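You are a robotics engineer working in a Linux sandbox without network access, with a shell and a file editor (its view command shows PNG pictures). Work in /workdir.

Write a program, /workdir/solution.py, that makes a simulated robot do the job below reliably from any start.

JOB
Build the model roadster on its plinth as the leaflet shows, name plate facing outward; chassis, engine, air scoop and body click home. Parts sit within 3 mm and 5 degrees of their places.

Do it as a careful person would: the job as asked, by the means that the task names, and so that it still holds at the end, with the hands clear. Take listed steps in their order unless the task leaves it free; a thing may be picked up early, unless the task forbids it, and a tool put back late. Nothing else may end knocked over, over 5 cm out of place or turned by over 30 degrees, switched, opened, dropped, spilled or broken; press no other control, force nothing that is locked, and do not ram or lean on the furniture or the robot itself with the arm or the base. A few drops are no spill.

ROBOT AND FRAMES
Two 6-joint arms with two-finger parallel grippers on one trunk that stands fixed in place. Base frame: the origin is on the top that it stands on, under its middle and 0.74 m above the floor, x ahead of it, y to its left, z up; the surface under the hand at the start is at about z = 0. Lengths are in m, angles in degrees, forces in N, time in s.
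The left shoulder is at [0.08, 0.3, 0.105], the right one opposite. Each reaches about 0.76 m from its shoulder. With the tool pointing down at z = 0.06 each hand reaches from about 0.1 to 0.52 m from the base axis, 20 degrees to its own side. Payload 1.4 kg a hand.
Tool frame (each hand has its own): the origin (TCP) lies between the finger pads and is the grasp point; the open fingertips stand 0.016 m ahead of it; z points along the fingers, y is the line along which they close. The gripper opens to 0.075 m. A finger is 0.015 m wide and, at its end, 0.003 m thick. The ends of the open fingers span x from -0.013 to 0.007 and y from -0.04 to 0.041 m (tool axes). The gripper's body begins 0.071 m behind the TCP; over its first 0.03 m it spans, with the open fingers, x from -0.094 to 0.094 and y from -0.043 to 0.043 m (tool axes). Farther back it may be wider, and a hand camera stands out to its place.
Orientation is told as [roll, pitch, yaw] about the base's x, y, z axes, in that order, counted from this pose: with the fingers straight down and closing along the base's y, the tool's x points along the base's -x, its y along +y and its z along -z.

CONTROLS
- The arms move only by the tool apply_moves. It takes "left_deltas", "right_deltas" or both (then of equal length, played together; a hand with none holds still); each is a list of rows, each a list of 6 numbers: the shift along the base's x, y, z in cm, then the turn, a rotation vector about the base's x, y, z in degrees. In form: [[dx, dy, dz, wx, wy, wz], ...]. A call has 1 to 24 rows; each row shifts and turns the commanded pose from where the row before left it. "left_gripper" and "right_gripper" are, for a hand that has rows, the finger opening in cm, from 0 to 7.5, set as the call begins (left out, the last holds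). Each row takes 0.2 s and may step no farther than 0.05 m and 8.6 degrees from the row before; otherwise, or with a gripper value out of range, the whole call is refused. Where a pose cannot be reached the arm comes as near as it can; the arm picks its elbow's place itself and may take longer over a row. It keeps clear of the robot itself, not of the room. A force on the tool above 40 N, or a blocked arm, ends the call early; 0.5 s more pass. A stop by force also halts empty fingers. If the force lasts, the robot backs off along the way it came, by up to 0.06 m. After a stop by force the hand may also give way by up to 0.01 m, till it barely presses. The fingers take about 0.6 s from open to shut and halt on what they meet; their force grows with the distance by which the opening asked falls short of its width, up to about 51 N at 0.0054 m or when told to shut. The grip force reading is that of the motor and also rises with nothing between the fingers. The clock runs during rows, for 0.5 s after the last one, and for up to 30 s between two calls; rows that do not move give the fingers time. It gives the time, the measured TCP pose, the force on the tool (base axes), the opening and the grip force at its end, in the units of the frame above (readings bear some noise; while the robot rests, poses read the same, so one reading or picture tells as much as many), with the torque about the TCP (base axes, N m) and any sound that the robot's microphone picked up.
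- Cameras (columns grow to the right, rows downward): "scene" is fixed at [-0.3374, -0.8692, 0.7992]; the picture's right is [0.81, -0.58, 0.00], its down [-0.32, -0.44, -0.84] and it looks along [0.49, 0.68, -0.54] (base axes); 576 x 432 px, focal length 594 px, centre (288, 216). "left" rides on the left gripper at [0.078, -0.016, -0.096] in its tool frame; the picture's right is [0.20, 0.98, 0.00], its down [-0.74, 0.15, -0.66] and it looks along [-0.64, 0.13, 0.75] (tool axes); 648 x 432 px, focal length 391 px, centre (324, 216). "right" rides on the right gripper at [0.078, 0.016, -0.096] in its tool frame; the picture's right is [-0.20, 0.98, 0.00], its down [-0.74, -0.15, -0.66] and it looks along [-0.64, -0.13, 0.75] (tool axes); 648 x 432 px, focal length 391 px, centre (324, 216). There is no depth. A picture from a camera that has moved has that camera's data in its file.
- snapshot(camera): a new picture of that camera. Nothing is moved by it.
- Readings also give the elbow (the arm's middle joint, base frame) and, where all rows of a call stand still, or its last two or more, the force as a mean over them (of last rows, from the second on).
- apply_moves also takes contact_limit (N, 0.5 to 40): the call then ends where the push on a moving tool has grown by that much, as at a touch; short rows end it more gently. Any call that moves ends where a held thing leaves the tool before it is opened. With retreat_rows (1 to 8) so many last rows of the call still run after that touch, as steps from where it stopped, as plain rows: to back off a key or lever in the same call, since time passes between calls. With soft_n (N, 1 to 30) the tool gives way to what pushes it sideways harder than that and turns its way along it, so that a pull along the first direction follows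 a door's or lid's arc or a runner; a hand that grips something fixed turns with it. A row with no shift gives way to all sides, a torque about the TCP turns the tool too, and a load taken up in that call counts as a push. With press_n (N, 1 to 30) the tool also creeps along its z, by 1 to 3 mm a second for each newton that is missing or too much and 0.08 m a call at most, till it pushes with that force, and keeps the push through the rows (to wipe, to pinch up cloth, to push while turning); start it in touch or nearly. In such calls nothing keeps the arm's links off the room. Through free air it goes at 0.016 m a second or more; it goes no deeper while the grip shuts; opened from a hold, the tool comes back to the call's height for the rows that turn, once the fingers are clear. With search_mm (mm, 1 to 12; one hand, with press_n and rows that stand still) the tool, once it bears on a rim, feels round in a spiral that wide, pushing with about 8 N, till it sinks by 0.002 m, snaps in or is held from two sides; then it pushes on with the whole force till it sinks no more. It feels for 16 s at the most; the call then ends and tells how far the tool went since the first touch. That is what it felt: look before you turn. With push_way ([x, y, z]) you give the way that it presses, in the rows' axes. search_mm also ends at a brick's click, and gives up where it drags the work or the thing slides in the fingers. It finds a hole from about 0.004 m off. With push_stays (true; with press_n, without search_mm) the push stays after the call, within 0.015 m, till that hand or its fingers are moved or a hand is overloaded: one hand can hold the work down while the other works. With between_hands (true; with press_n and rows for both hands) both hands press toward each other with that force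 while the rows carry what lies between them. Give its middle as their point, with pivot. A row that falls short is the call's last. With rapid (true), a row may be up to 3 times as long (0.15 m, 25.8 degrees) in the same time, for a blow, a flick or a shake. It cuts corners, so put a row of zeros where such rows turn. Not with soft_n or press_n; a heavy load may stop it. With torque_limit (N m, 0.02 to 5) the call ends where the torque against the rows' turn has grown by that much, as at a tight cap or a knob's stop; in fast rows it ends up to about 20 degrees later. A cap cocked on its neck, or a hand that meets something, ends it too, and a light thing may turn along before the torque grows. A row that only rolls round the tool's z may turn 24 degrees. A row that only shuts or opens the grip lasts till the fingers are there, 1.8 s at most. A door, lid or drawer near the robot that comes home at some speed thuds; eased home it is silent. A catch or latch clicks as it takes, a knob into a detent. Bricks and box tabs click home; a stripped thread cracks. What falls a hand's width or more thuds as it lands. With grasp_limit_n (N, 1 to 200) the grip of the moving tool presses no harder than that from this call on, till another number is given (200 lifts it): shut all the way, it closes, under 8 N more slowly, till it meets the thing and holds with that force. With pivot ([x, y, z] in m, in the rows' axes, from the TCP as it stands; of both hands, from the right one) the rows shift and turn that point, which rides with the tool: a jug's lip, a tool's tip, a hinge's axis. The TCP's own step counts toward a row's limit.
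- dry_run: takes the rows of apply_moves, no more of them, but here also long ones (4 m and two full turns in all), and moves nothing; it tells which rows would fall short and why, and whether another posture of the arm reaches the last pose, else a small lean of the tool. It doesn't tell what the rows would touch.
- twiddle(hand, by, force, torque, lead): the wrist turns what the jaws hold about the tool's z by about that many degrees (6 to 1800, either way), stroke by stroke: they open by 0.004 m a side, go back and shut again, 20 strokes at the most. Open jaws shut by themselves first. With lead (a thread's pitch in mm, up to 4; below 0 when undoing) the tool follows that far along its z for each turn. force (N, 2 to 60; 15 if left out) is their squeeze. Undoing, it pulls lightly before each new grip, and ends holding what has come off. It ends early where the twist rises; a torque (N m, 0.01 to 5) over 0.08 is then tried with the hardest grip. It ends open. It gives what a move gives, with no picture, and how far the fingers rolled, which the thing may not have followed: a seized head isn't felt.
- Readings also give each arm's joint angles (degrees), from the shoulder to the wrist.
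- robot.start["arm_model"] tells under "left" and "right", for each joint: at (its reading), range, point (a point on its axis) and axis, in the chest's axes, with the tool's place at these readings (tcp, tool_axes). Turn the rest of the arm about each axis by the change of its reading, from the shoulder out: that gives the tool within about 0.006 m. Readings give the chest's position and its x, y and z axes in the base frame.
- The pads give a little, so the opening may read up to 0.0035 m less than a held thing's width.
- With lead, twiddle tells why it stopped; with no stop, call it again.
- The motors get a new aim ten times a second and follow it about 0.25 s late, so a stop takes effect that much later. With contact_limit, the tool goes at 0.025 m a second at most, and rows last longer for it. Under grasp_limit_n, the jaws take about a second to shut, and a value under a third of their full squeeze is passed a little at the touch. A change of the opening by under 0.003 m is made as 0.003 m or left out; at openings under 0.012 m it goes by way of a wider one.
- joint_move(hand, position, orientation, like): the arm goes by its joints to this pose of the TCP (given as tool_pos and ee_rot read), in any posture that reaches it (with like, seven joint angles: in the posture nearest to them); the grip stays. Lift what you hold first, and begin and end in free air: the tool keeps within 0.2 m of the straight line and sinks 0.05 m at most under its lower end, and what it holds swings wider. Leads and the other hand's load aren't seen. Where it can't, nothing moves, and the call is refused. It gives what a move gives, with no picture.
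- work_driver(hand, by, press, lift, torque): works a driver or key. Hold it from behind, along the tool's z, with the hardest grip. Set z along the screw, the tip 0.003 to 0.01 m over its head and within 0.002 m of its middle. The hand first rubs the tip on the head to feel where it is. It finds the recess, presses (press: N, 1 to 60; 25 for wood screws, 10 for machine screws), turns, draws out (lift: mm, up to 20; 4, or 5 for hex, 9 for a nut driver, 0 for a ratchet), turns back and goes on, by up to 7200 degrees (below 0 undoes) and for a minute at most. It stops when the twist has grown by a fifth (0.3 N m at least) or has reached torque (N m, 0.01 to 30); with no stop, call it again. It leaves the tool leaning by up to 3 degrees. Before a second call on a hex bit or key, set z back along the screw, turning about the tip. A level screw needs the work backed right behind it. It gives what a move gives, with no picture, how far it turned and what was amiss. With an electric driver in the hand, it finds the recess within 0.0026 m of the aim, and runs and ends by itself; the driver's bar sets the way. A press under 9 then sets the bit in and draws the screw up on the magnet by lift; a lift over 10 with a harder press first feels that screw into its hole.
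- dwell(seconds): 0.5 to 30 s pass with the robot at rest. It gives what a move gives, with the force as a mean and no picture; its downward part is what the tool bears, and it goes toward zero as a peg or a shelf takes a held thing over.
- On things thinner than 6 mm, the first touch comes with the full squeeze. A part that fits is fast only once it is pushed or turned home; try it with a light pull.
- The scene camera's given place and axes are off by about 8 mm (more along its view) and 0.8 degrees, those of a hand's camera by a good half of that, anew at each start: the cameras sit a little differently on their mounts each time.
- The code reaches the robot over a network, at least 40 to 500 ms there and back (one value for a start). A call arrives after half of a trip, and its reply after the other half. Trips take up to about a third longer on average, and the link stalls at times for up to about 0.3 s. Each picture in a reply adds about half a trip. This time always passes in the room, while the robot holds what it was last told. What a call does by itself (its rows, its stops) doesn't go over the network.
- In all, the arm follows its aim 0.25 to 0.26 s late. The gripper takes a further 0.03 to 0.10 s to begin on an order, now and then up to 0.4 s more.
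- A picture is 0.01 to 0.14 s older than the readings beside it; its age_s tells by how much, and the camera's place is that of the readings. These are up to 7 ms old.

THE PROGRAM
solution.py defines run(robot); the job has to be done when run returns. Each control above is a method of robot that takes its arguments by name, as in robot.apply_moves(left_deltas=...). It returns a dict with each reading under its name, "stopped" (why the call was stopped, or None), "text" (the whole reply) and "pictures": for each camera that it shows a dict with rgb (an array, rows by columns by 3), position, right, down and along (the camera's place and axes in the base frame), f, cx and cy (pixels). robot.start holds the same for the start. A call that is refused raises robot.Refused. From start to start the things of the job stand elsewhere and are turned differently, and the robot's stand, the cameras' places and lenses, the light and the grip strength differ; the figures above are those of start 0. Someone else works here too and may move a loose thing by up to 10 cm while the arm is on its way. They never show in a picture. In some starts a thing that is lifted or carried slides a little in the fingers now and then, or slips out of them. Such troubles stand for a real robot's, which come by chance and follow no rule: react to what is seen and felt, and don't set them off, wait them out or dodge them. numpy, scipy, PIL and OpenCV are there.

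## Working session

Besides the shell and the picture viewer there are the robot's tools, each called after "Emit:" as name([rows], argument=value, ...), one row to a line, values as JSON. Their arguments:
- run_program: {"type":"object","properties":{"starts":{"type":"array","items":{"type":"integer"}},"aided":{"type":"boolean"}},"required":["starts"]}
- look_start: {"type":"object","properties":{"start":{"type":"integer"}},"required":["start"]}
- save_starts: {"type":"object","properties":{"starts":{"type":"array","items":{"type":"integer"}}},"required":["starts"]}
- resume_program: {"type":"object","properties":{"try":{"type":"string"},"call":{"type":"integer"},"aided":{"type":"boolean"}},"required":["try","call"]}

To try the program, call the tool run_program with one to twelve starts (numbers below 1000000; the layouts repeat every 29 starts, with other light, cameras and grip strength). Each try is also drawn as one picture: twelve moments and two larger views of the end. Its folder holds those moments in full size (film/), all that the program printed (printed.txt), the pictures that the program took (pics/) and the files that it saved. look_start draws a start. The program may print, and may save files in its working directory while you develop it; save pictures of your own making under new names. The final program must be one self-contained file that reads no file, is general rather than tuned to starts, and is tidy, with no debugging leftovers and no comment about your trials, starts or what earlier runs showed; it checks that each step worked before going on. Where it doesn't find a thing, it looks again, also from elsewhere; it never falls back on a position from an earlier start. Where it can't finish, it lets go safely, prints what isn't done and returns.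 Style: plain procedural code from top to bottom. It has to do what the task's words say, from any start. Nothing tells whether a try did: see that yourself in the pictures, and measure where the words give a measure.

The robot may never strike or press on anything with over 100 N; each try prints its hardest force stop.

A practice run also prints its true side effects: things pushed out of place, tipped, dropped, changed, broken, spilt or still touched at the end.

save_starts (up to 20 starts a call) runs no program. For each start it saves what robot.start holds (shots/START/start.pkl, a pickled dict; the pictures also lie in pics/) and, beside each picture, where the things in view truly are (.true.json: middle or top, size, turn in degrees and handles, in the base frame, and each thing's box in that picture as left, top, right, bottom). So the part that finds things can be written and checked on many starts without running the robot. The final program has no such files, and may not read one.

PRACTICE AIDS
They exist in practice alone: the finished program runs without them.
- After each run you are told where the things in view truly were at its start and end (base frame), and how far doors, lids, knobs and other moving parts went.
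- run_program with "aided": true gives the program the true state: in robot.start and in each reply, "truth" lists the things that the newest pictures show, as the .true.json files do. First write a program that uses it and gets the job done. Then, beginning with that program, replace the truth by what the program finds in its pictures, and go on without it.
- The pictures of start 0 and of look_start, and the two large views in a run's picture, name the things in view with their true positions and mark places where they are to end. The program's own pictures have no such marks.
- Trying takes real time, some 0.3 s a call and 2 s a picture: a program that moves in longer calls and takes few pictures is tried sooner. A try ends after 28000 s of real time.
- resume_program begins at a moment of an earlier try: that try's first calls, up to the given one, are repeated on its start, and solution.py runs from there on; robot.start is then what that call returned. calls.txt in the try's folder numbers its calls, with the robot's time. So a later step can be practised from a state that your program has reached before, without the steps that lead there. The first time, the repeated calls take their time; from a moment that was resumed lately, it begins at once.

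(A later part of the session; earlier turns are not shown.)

View /tmp/m0.jpg

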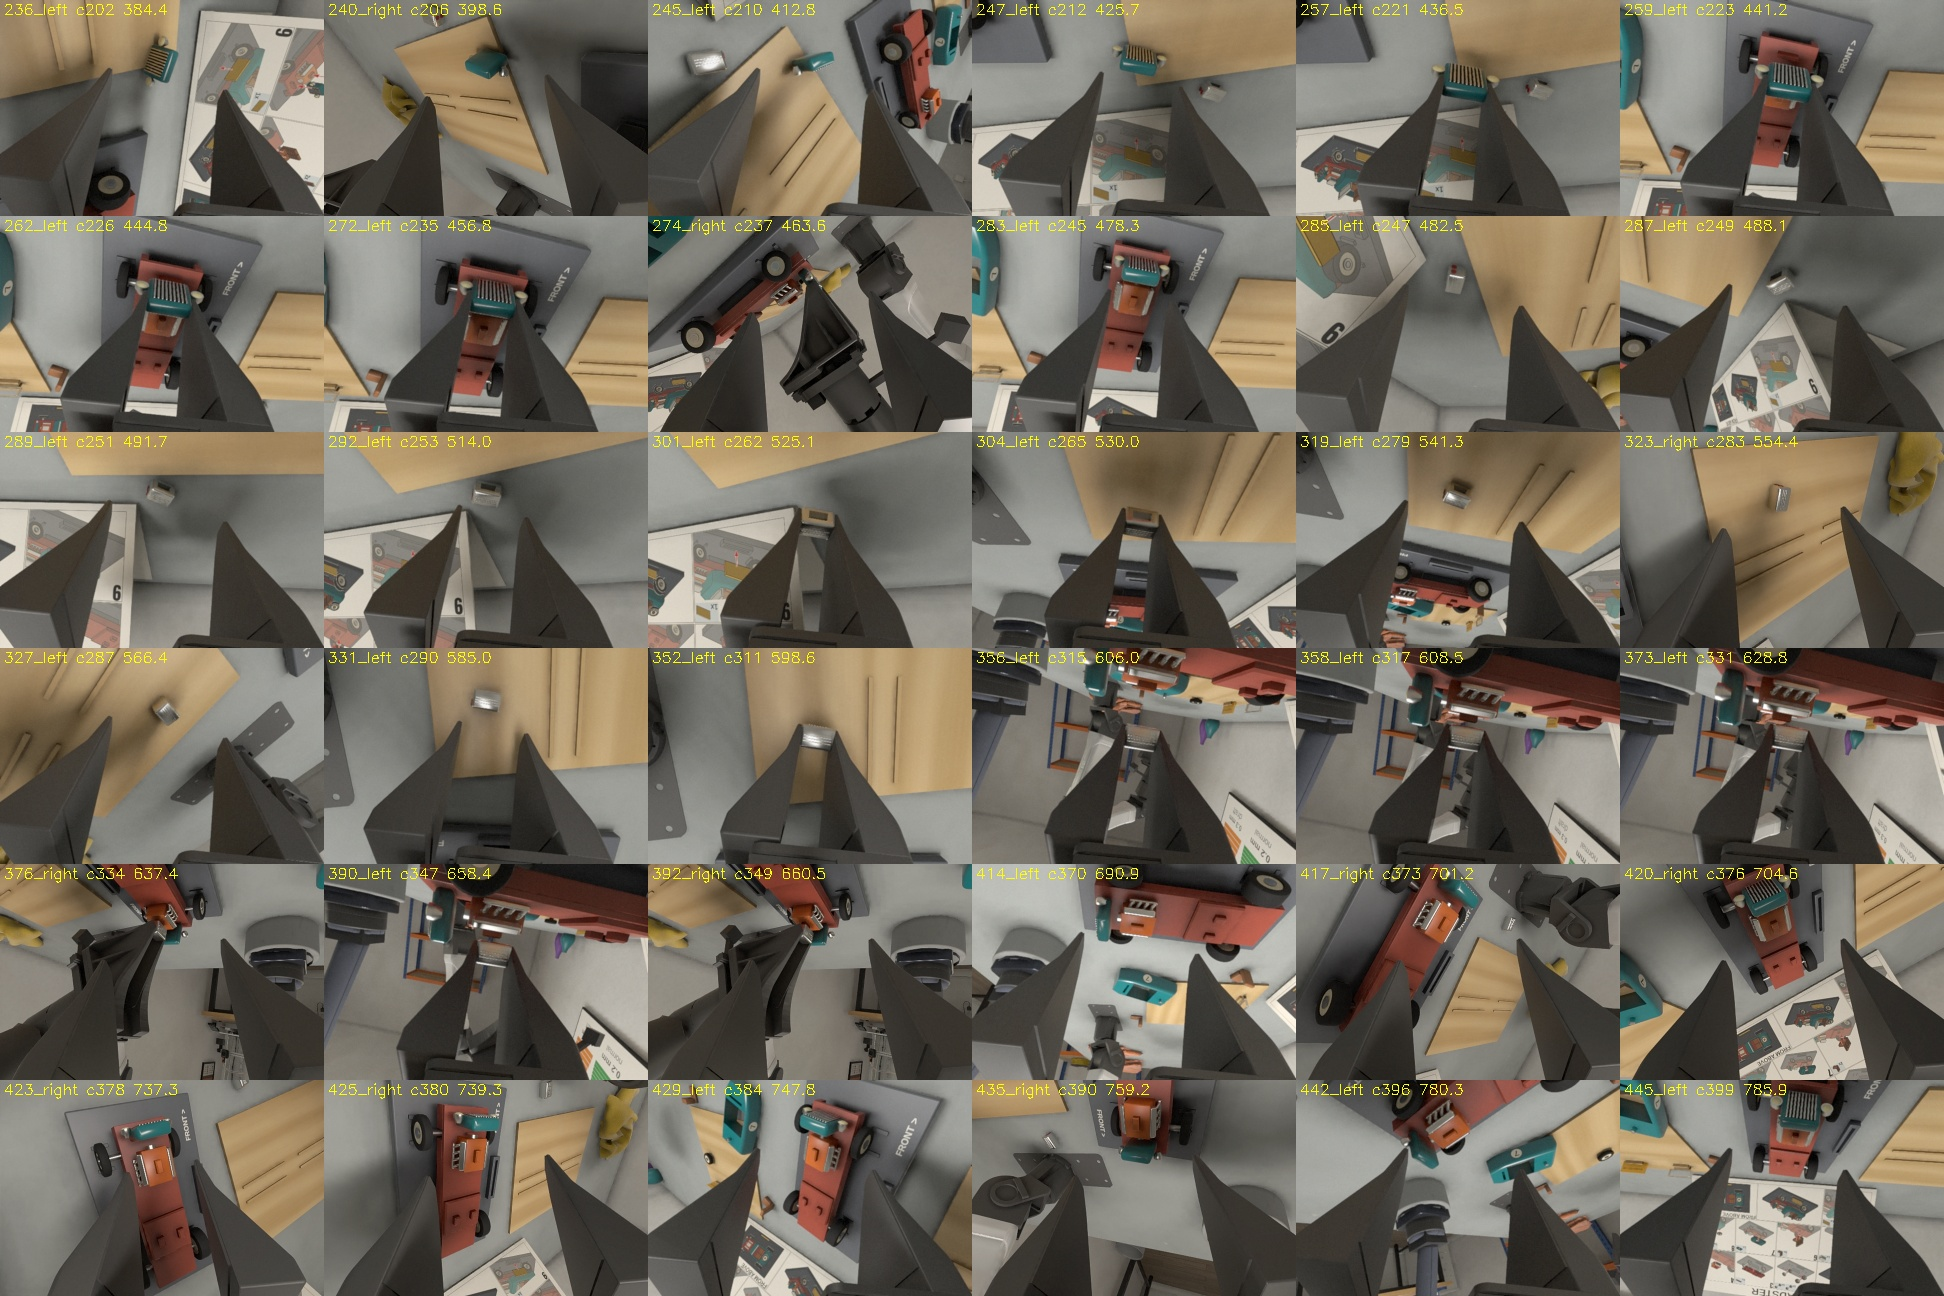

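View /tmp/m1.jpg

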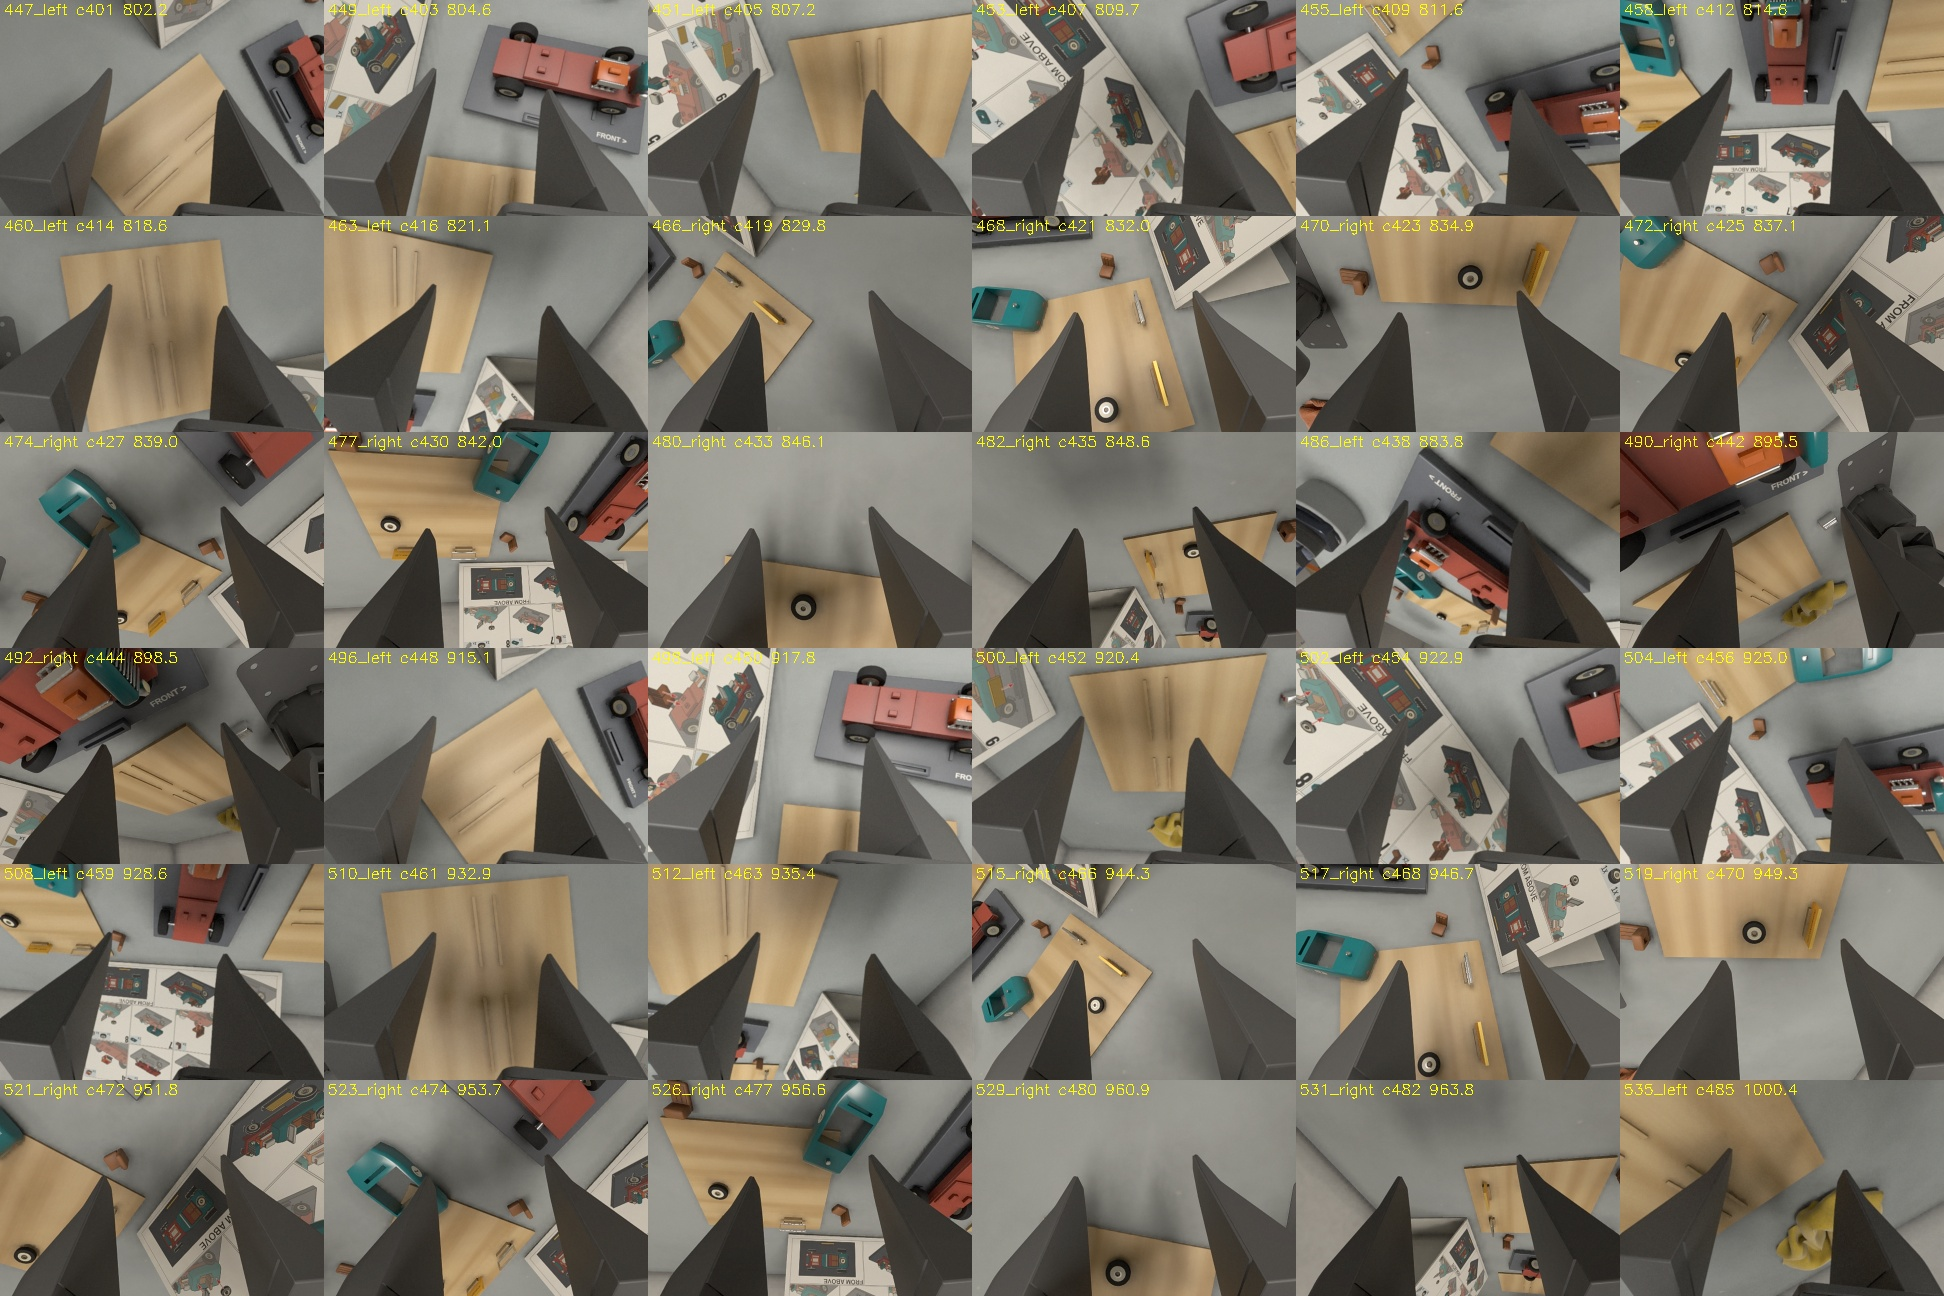

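```bash
cd /workdir; python - <<'E'
import glob,os,cv2,numpy as np,json
ims=[]
for n in ('352_left','358_left','373_left','376_right','390_left','392_right','414_left','417_right','435_right'):
    im=cv2.imread(f'runs/044_start220/pics/{n}.png');im=np.uint8(255*(im/255.)**.7);im=cv2.rotate(im,cv2.ROTATE_180);cv2.putText(im,n,(3,14),0,.5,(0,255,255),1);ims.append(im)
cv2.imwrite('/tmp/m0.jpg',np.vstack([np.hstack(ims[i:i+3]) for i in (0,3,6)]))
E
sed -n 311,372p runs/044_start220/calls.txt | awk '{printf "%s:%s%s ", $1,$2,substr($4,1,1)}'; echo; sed -n 1,12p src/60_find.py; sed -n 228,275p src/60_find.py; grep "air scoop\|clicked\|down\|hover" runs/040_start162/log.txt | sed -n '/air scoop/,$p' | head -40 | cut -c1-170
```

```text
311:598.6s 312:599.7d 313:605.1a 314:606.0a 315:606.0s 316:608.4a 317:608.5s 318:610.1a 319:610.9a 320:612.3a 321:613.5a 322:617.1a 323:617.2d 324:620.8a 325:620.9d 326:624.7a 327:625.9a 328:626.9a 329:627.9a 330:628.7a 331:628.8s 332:635.8a 333:637.3a 334:637.4s 335:641.1a 336:642.5a 337:643.7a 338:643.8d 339:647.1a 340:647.2d 341:650.9a 342:651.0d 343:655.1a 344:656.3a 345:657.4a 346:658.3a 347:658.4s 348:660.5a 349:660.5s 350:664.3a 351:665.1a 352:666.5a 353:667.7a 354:667.8d 355:671.2a 356:671.3d 357:672.5a 358:672.6d 359:673.8a 360:675.0a 361:680.7a 362:682.3a 363:683.1a 364:684.9a 365:686.4a 366:686.4d 367:688.0a 368:688.2d 369:690.8a 370:690.9s 371:696.0a 372:701.1a 


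# ---------------------------------------------------------------- finding things

CHANCE = np.random.default_rng(1)
FIELD = np.mgrid[0.06:0.62:0.004, -0.54:0.54:0.004].transpose(1, 2, 0)


def new_thing(kind, T):
    return {"kind": kind, "model": KIT[kind], "pose": T, "built": None}




def spot_part(kind, pictures, things, last_seen, in_vain):
    """The best guess at where a part lies, from pictures of the whole table, with its merit.

    A place counts the less, the more often it was looked at in vain.
    """
    model, heights = KIT[kind], relief(things)
    views = [backdrop(picture, things) for picture in pictures]
    found = [(-9.0, None)]
    count = 3 + len(in_vain)
    points = likely_places(model, views, heights, count) + [T[:3, 3] for T in poses_of(kind, RACKS, things)[:1]]
    for place in last_seen + (likely_places(model, views, heights, count, True) if kind == "air scoop" else []):
        if all(np.linalg.norm(place - point) > 0.01 for point in points):
            points.append(place)
    for point in points:
        chosen, scene = best_views(views, model, point, 4), scenery(things, point, model["radius"])
        if chosen:
            options = guesses(kind, point, chosen, things, scene, 3, model["paints"][0] == CHROME)
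            options += judged(model, mistakable(model, options[0][2]), chosen, scene, 8 * (kind == "air scoop"))
            found += [(worth - 0.3 * sum(np.linalg.norm(carry(T, model["middle"]) - place) < 0.025 for place in in_vain), T)
                      for worth, _, T in options]
    return max(found, key=lambda guess: guess[0])


def slab_of(kind):
    """The flat block that a board or the plinth chiefly is."""
    model = build([(KIT[kind]["solids"][0] / MM, list(PAINTS)[KIT[kind]["paints"][0]], "sharp")], 3)
    top = model["normal"][:, 2] > 0.5
    model.update({key: model[key][top] for key in ("spot", "normal", "paint")}, feet=model["corners"], weight=model["middle"])
    return model


def find_floors(arms, pictures, chassis_side):
    """Find the boards and the plinth, and from them the arms' errors. Gives none unless all three show clearly."""
    flat = relief([])
    for arm in arms:
        arm["errors"] = USUAL_ERRORS
    place_cameras(pictures)
    views, floors = [backdrop(picture, []) for picture in pictures], []
    for kind, side, turns in zip(FLOORS, (chassis_side, -chassis_side, 0), ([-90], [-90], range(0, 180, 15))):
        slab = slab_of(kind)
        poses = [pose(spin(2, a * DEG), p) for p in likely_places(slab, views, flat, 4) if p[1] * side >= 0 for a in turns]
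        if not poses:
            return []
        T = climb(slab, np.array(poses), views, flat, np.geomspace(0.03, 0.003, 10), 3, 0, 300)[0]
        floors.append(dict(new_thing(kind, T), model=slab))
    for spreads, rough in (((6, 3, 1.5), True), ((6, 3, 1.5, 1), False), ((2, 1, 1), False)):
[238 104s] inspect air scoop #42 [414. 298.   8.] yaw -119 up [0.0, -1.0, 0.0] [(1.63, 0), (0.74, 179), (0.72, 179), (0.67, 179)] 2.4
[238 118s] PLAN air scoop left ('lay-by', (array([354., 286.,  13.]), 'yaw', 151, 'up', [0.0, -1.0, 0.0])) width 15 tilt 0 0
[241 118s]   refit air scoop #43 0.05 [-2.2 -0.1 -0.   0.   0.1 -1. ]
[248 126s] inspect air scoop #44 [402. 303.  13.] yaw -89 up [-0.03, 0.06, 1.0] [(-0.38, 0), (-0.43, 1), (-0.45, 2), (-0.47, 90)] 2.4
[293 172s] inspect air scoop #45 [503. 322.   9.] yaw -123 up [0.0, -1.0, 0.0] [(1.4, 0), (0.88, 179), (0.76, 179), (0.67, 179)] 2.3
[293 192s] PLAN air scoop left ('lay-by', (array([232., 332.,  13.]), 'yaw', -32, 'up', [0.0, -1.0, 0.0])) width 22 tilt 37 37
[295 192s]   refit air scoop #46 0.67 [-0.6  0.3  0.1 -0.1 -0.1 -1.2]
[325 197s] inspect air scoop #49 [233. 334.  14.] yaw -32 up [0.0, -1.0, 0.0] [(1.66, 0), (1.03, 179), (0.94, 179), (0.85, 179)] 2.4
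[325 199s] PLAN air scoop left final width 22 tilt 29 59
[329 200s]   refit air scoop #50 0.74 [ 0.6  0.6  0.1 -0.1 -0.3 -1.1]
[349 202s]   hover [ 1.  -1.2  7.8 -0.1 -0.3 -0.1]
[351 202s]   down 3 0 [ 1.4 -0.6  4.   0.1 -0.4  0.2] 21.2
[353 202s]   down 3 5 [-0.6  1.1  2.7  0.4  0.3  0.1] 21.2
[354 202s]   down 6 0 [ 0.4  2.4  1.9  0.9 -0.1  0.4] 21.2
[355 202s]   down 1 0 [ 0.2  1.4  2.5  0.  -0.3  0. ] 21.2
[360 205s]   down 6 0 [ 2.1 -0.2  0.8  1.1 -0.4 -0.1] 21.2
[361 205s]   down 1 0 [ 0.8 -1.1  2.8 -0.  -0.2 -0.3] 21.2
[374 210s] inspect air scoop #60 [175. 104.  69.] yaw 172 up [0.02, -0.05, 1.0] [(1.98, 0), (1.37, 178), (1.35, 179), (1.35, 178)] 2.0
[374 212s] PLAN air scoop left final width 14 tilt 0 0
[377 212s]   refit air scoop #61 0.68 [ 1.1  0.7  0.1 -0.1 -0.4  0.2]
[394 216s]   hover [ 0.4 -0.5  8.1 -0.1 -0.1 -0.1]
[396 216s]   down 3 0 [ 0.6 -0.7  2.  -0.1 -0.1 -0.1] 13.1
[397 216s]   down 7 0 [ 0.9 -0.6  1.8  0.  -0.1 -0.1] 13.1
[398 216s]   down 12 0 [ 1.  -0.5  1.3  0.1 -0.2 -0.1] 13.1
[399 216s]   down 17 0 [ 1.4 -0.2  1.   0.2 -0.3 -0.1] 13.1
[400 216s]   down 22 0 [ 1.5 -0.2  0.6  0.4 -0.3 -0.2] 13.1
[401 217s]   down 22 400 [ 2.8  0.5 -3.7  0.6 -0.7 -0.1] 13.1
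[402 217s]   down 12.100000000000001 0 [ 2.2  0.2 -3.4  0.5 -0.5 -0.1] 13.1
[403 217s]   down 4.4 0 [ 1.6  0.2 -3.   0.4 -0.3 -0.1] 13.1
[404 217s]   down 1 0 [ 1.3  0.2 -2.9  0.3 -0.3 -0.1] 13.1
[408 217s] DONE air scoop
[446 228s]   hover [-0.1  0.5  8.7 -0.1 -0.   0.1]
[448 228s]   down 3 0 [ 0.5 -0.9  4.6 -0.2 -0.1  0. ] 6.0
[449 228s]   down 3 5 [ 0.4 -1.7  0.6 -0.7  0.1 -0.2] 6.0
[450 228s]   down 6 0 [ 0.5 -2.   0.5 -0.6  0.2 -0.2] 6.0
[451 228s]   down 1 0 [ 0.8 -2.   0.9 -0.3  0.4 -0.1] 6.0
[585 336s]   hover [ 0.3  0.1  8.7 -0.1 -0.2 -0.1]
[587 337s]   down 3 0 [ 0.3  0.   0.8 -0.1 -0.1 -0. ] 6.0
[588 337s]   down 6 0 [ 0.5  0.9 -0.1  0.3 -0.3  0.1] 6.0
[589 337s]   down 1 0 [ 0.1  0.1  0.6  0.1 -0.2  0. ] 6.0
```

View /tmp/m0.jpg

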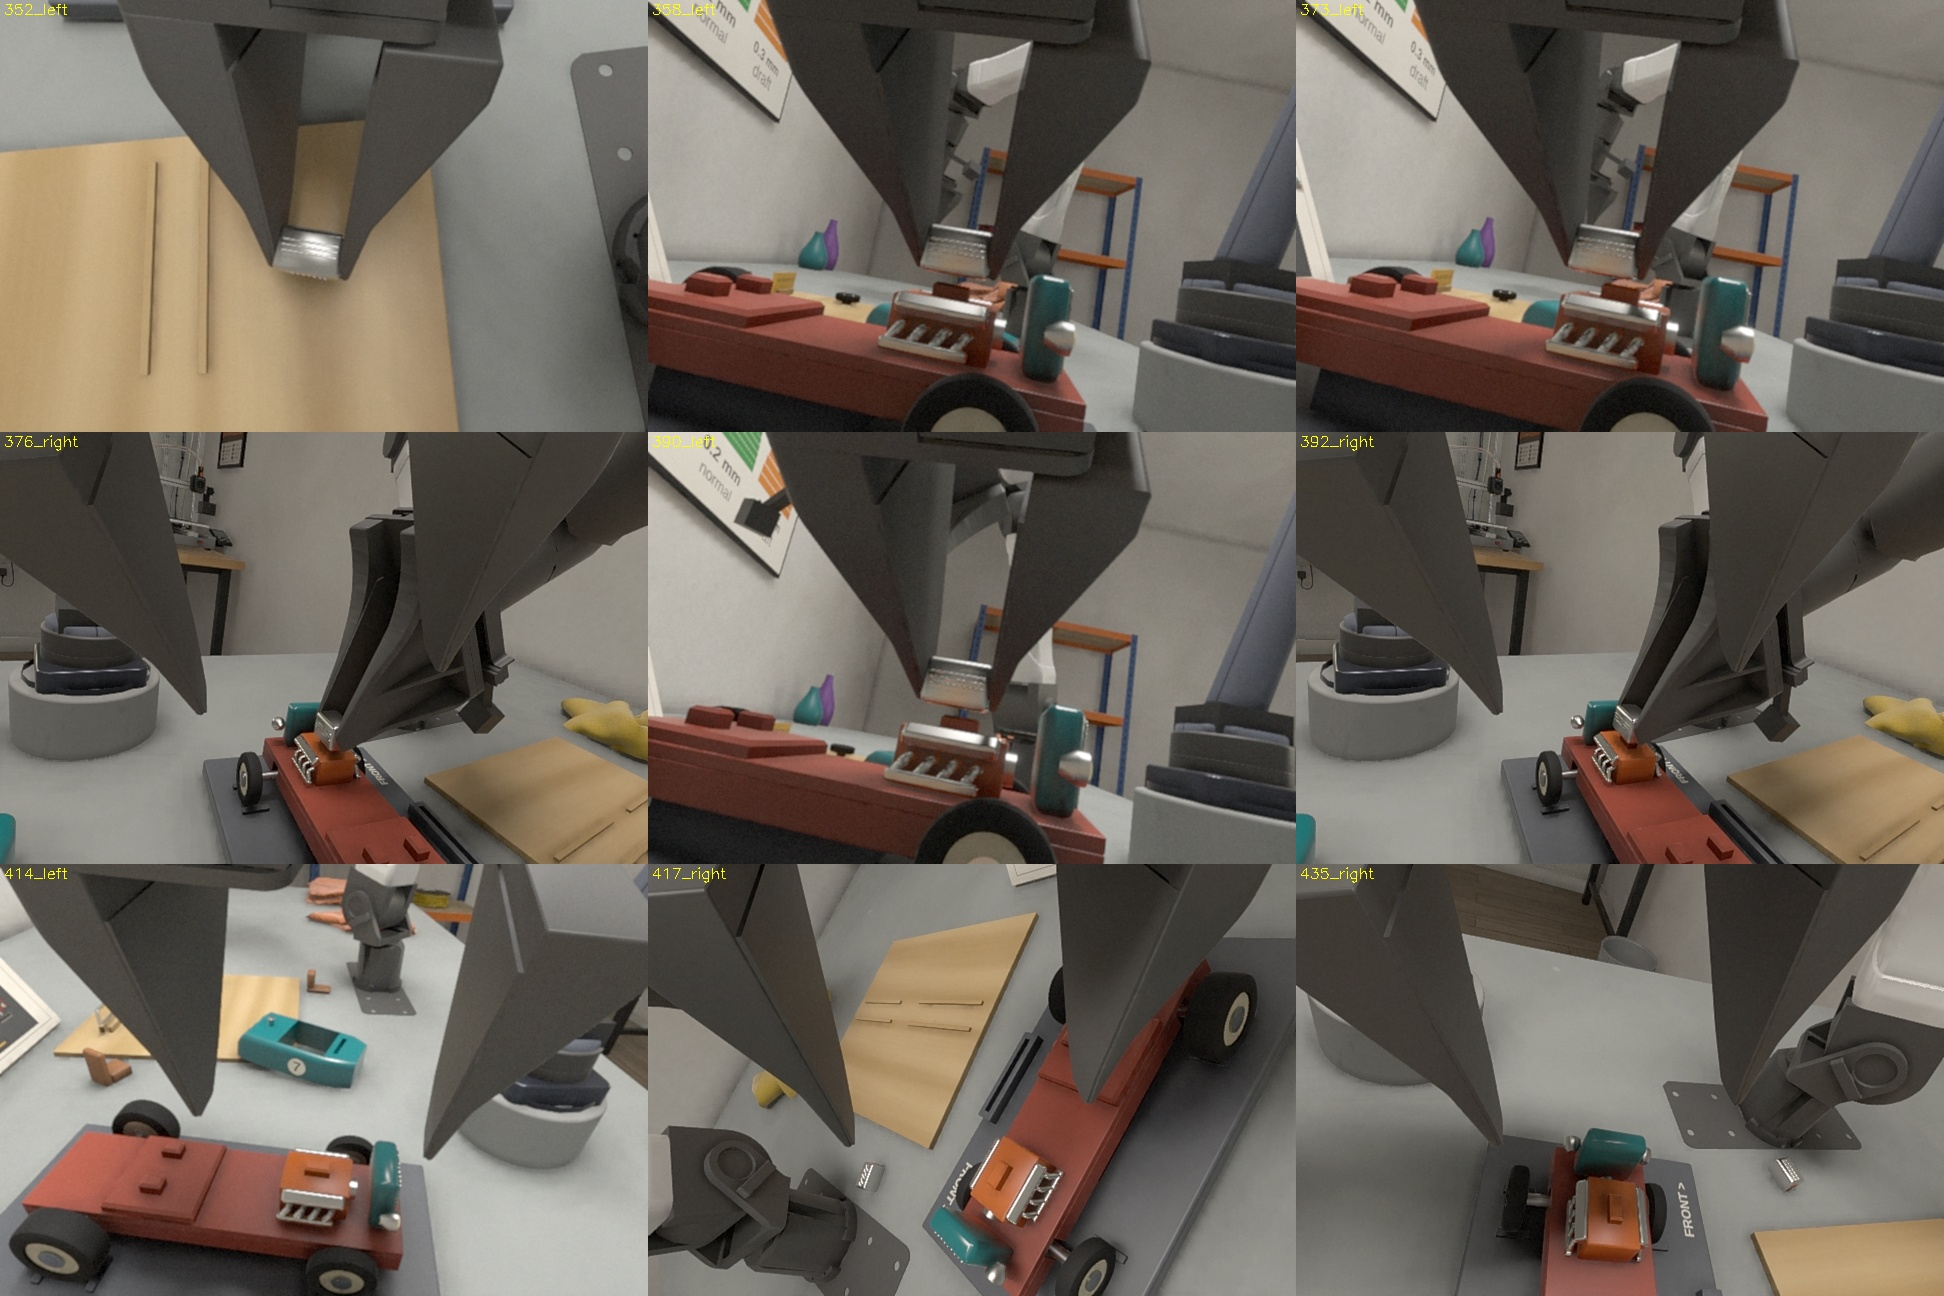

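```bash
cd /workdir && md5sum solution.py dev/solution_044.py && wc -l solution.py && ls && cat src/80_look.py
```

```text
1c46d203f4bc341ba53538a0ad81f16d  solution.py
1c46d203f4bc341ba53538a0ad81f16d  dev/solution_044.py
2362 solution.py
dev
final.sh
lg.sh
mk.sh
pics
runs
shots
sm.py
sm.sh
solution.py
src
start0


# ---------------------------------------------------------------- looking

SURVEY = ((40, 5, 15, -20, -50, 95), (10, -5, 35, -30, -55, 75), (-10, -10, 20, -15, 0, 80), (-35, 25, -20, -10, -10, 75),
          (-60, 0, 10, -25, 0, 100), (-60, -15, 15, -10, 5, 40), (-20, -15, 40, -20, 40, -85), (25, 5, 5, -15, -5, -110))
BY_SIZE = ("chassis", "body", "rear axle", "front axle", "engine", "radiator", "name plate", "spare wheel", "seat",
           "windscreen", "air scoop")
POSTURES = np.array([spin(2, yaw * DEG) @ spin(1, a * DEG) @ spin(0, b * DEG) @ DOWNWARD
                     for yaw in range(0, 360, 15) for a in (-45, -30, -15, 0, 15, 30) for b in (-40, -20, 0, 20, 40)])


def sweep(arm, spread):
    """Pictures of the table from the survey's postures, off by up to so many degrees. They also tell about the camera."""
    pictures = []
    for degrees in SURVEY:
        drive(arm, [mirrored(arm, degrees + CHANCE.uniform(-spread, spread, 6))] * 2)
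        pictures.append(snap(arm))
    drive(arm, [mirrored(arm, PARK)] * 2)
    find_mount(arm, pictures)
    find_grey(arm, pictures)
    return pictures


def first_survey(robot):
    """Look over the whole table with both hands, and learn the arms' errors and where everything lies; None if that fails."""
    arms = [new_arm(robot, hand) for hand in SIDES]
    for arm in arms:
        drive(arm, [mirrored(arm, (0, 0, 10, -15, 0, 0)), mirrored(arm, PARK)], 0.075)
    for spread in (0, 3, 3):
        pictures = [picture for arm in arms for picture in sweep(arm, spread)]
        floors = find_floors(arms, pictures, 1) or find_floors(arms, pictures, -1)
        if floors:
            world = {"arms": arms, "things": floors + [find_leaflet(pictures, floors)], "plinth": floors[2], "in_vain": []}
            spot_parts(world, pictures)
            return world
    return None


def spot_parts(world, pictures):
    """Forget the loose parts and find them anew, the large ones first. For the part wanted next any guess is taken."""
    earlier = world["things"]
    world["things"] = [thing for thing in earlier if thing["built"] or thing["kind"] not in GRIPS]
    left = [step[0] for step in steps_left(world)]
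    for kind in sorted(left, key=BY_SIZE.index):
        wanted = kind == left[0] and all(thing["built"] or thing["kind"] != kind for thing in world["things"])
        last_seen = [middle_of(thing) for thing in earlier if thing["kind"] == kind and not thing["built"]]
        worth, T = spot_part(kind, pictures, world["things"], last_seen, world["in_vain"] if wanted else [])
        if worth > (-0.5 if wanted else 0.15):
            world["things"].append(new_thing(kind, T))
    note("survey", world)


def survey_again(world):
    """Look over the whole table once more, from slightly other places, for whatever has been moved."""
    pictures = []
    for arm, other in zip(world["arms"], world["arms"][::-1]):
        park(world, other)
        for degrees in SURVEY:
            if travel(world, arm, mirrored(arm, degrees + CHANCE.uniform(-4, 4, 6)), 0.075):
                pictures.append(snap(arm))
    if not pictures:
        return
    views, flat = [backdrop(picture, []) for picture in pictures], relief([])
    for floor in world["things"][:len(FLOORS)]:
        things = car_of(world) if floor is world["plinth"] else [floor]
        group, slab = [(thing["model"], inv(floor["pose"]) @ thing["pose"]) for thing in things], slab_of(floor["kind"])
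        poses = [pose(spin(2, heading(floor["pose"]) + a * DEG), p) for p in likely_places(slab, views, flat, 4)
                 for a in (-20, 0, 20) if np.linalg.norm(p - floor["pose"][:3, 3]) < 0.16]
        poses = climb(slab, np.array(poses + [floor["pose"]]), views, flat, np.geomspace(0.02, 0.001, 12), 2, 0, 500)
        fits = [fit(group, T, pictures, (), belief((8, 8, 0.3), (0.1, 0.1, 3)), None, (6, 3, 1.5), 150)
                for T in (floor["pose"], poses[0])]
        T = fits[int(fits[1][1] > fits[0][1] + 0.05)][0]
        for thing, (_, L) in zip(things, group):
            thing["pose"] = T @ L
    spot_parts(world, pictures)


def middle_of(thing):
    return carry(thing["pose"], thing["model"]["middle"])


def look_at(world, thing, earlier=()):
    """A picture of a thing from near by, from another side than the earlier ones; None if there is no such place.

    A thing in one hand is looked at by the other, from low down and across the fingers.
    """
    point, distance = middle_of(thing), 0.165 + 0.9 * thing["model"]["radius"]
    holder = next((arm for arm in world["arms"] if arm["load"] is thing), None)
    others = nearby(bodies(world["things"], [thing]) + (hand_of(holder) if holder else []), point, 0.1)
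    probes = carry(thing["pose"], thing["model"]["spot"][:16]) + (0 if holder else 0.004 * UP)
    options = []
    for arm in [other_arm(world, holder)] if holder else world["arms"]:
        ray = arm["mount"][:3, :3] @ unit([0, -0.22, 1])
        to_eye = -POSTURES @ ray
        bearing = ((np.arcsin(to_eye[:, 2]) - (28 if holder else 48) * DEG) / (20 * DEG)) ** 2
        for picture in earlier:
            bearing += 4 * np.exp((to_eye @ unit(picture["pose"][:3, 3] - point) - 1) / 0.3)
        if holder:
            across = np.abs(to_eye @ tool_now(holder)[:3, 1])
            bearing += np.where(across > 0.3, 6 * (1 - across), np.inf)
        for reach in distance + np.array([0.05, 0.1, 0.15] if holder else [0, 0.07]):
            angles = angles_for(arm, pose(POSTURES, point - POSTURES @ (arm["mount"][:3, 3] + ray * reach)))
            swing = np.abs(np.nan_to_num(angles) - arm["angles"]).max(1)
            costs = bearing + posture_costs(arm, angles) / 3 + 20 * (reach - distance) + 0.3 * swing
            options += [(costs[k], arm, angles[k], point + to_eye[k] * reach) for k in np.flatnonzero(np.isfinite(costs))]
    tries = 0
    for _, arm, angles, eye in sorted(options, key=lambda option: option[0])[:400]:
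        hidden = np.any([hidden_by(model, T, probes, eye) for model, T in others] + [np.zeros(len(probes))], 0)
        if hidden.mean() > (0.7 if holder else 0.4) or tool_at(arm, angles)[2, 3] < 0.065:
            continue
        if room(world, arm, angles[None], 0.075, bodies(world["things"]), holder is not None)[0] < 0.015:
            continue
        if (holder or park(world, other_arm(world, arm))) and travel(world, arm, angles, 0.075, 0):
            return snap(arm)
        tries += 1
        if tries == 4:
            break
    return None


def examine(thing, pictures, others):
    """The poses in which a part may lie, going by pictures from near by, as (merit, whole views, pose), best first."""
    model, point = thing["model"], middle_of(thing)
    views, scene = [backdrop(picture, others) for picture in pictures], scenery(others, point, model["radius"])
    found = judged(model, [thing["pose"]], views, scene, 1)
    for _ in range(3):
        found += guesses(thing["kind"], point, views, others, scene, 4, True)
        found.sort(key=lambda guess: -guess[0])
        found += propped(model, [thing["pose"], found[0][2]], views, scene)
        worth, _, T = max(found, key=lambda guess: guess[0])
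        if worth > 1:
            break
        point = carry(T, model["middle"])
    for _ in range(2):
        for view in views:
            seen = fit([(model, np.eye(4))], T, [view], scene["others"], belief(1, 0.05), None, (3, 1.5), 200)[0]
            view["pose"] = shifted(view["pose"], T[:3, 3] - seen[:3, 3])
        T = judged(model, [T], views, scene, 1)[0][2]
    rivals = [guess[2] for guess in sorted(found, key=lambda guess: -guess[0])]
    found = judged(model, [T, *mistakable(model, T), *rivals], views, scene, 12)
    note("inspect", thing, views, found, pictures)
    return found


def inspect(world, thing):
    """Look at a loose part from several sides until it is clear how it lies. Tells whether it is there."""
    pictures = []
    for count, least in ((3, 0.3), (5, 0.4)):
        while len(pictures) < count and (picture := look_at(world, thing, pictures)):
            pictures.append(picture)
        found = examine(thing, pictures, [other for other in world["things"] if other is not thing]) if pictures else []
        if not found or found[0][0] < least:
            return False
        worth, _, thing["pose"] = found[0]
        rivals = [guess[0] for guess in found if gap_between(thing["model"], guess[2], thing["pose"])[1] > 30 * DEG]
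        if worth > 0.75 and max(rivals, default=0) < worth - 0.08:
            break
    return True


def car_of(world):
    return [world["plinth"]] + [thing for thing in world["things"] if thing["built"]]


def site_of(world, step):
    """The things that a step's part goes on."""
    return car_of(world) if step[1] == "plinth" else [world["things"][FLOORS.index(step[1])]]


def laid_on(world, things, picture, weights):
    """Lay things that belong together on a picture. Gives the pose of the first, and the share of their edges that was found."""
    T = things[0]["pose"]
    group = [(thing["model"], inv(T) @ thing["pose"]) for thing in things]
    others = bodies([thing for thing in world["things"] if "board" not in thing["kind"]], things)
    others = nearby(others + hand_of(other_arm(world, picture["arm"])), T[:3, 3], things[0]["model"]["radius"] + 0.05)
    begins = [shifted(T, (x * MM, y * MM, 0)) for x, y in ((0, 0), (3, 0), (-3, 0), (0, 3), (0, -3))]
    fits = [fit(group, begin, [picture], others, weights, T, (4, 2, 1), 150) for begin in begins]
    fitted = max(fits, key=lambda option: option[1] - 0.005 * apart(option[0], T)[0] / MM)[0]
    fitted, found, _ = fit(group, fitted, [picture], others, weights, T, (1.5, 1), 400)
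    note("refit", things, picture, fitted, found, others)
    return fitted, found


def refit(world, things, picture, weights, least):
    """Move things that belong together to where a picture shows them. Tells whether the least share of their edges was found."""
    T, found = laid_on(world, things, picture, weights)
    move = T @ inv(things[0]["pose"])
    for thing in things if found > least else ():
        thing["pose"] = move @ thing["pose"]
    return found > least


def refit_site(world, step, picture):
    return refit(world, site_of(world, step), picture, belief((3, 3, 1), (0.5, 0.5, 1.5)), 0.38)


def side_view(world, thing, site, earlier=()):
    """A picture of a part at or over a site, by a hand that does not hold it, its place told by that site; or None."""
    picture = look_at(world, thing, earlier)
    T, found = laid_on(world, site, picture, belief(4, 1.5)) if picture else (None, 0)
    return dict(picture, pose=site[0]["pose"] @ inv(T) @ picture["pose"]) if found > 0.45 else None
```

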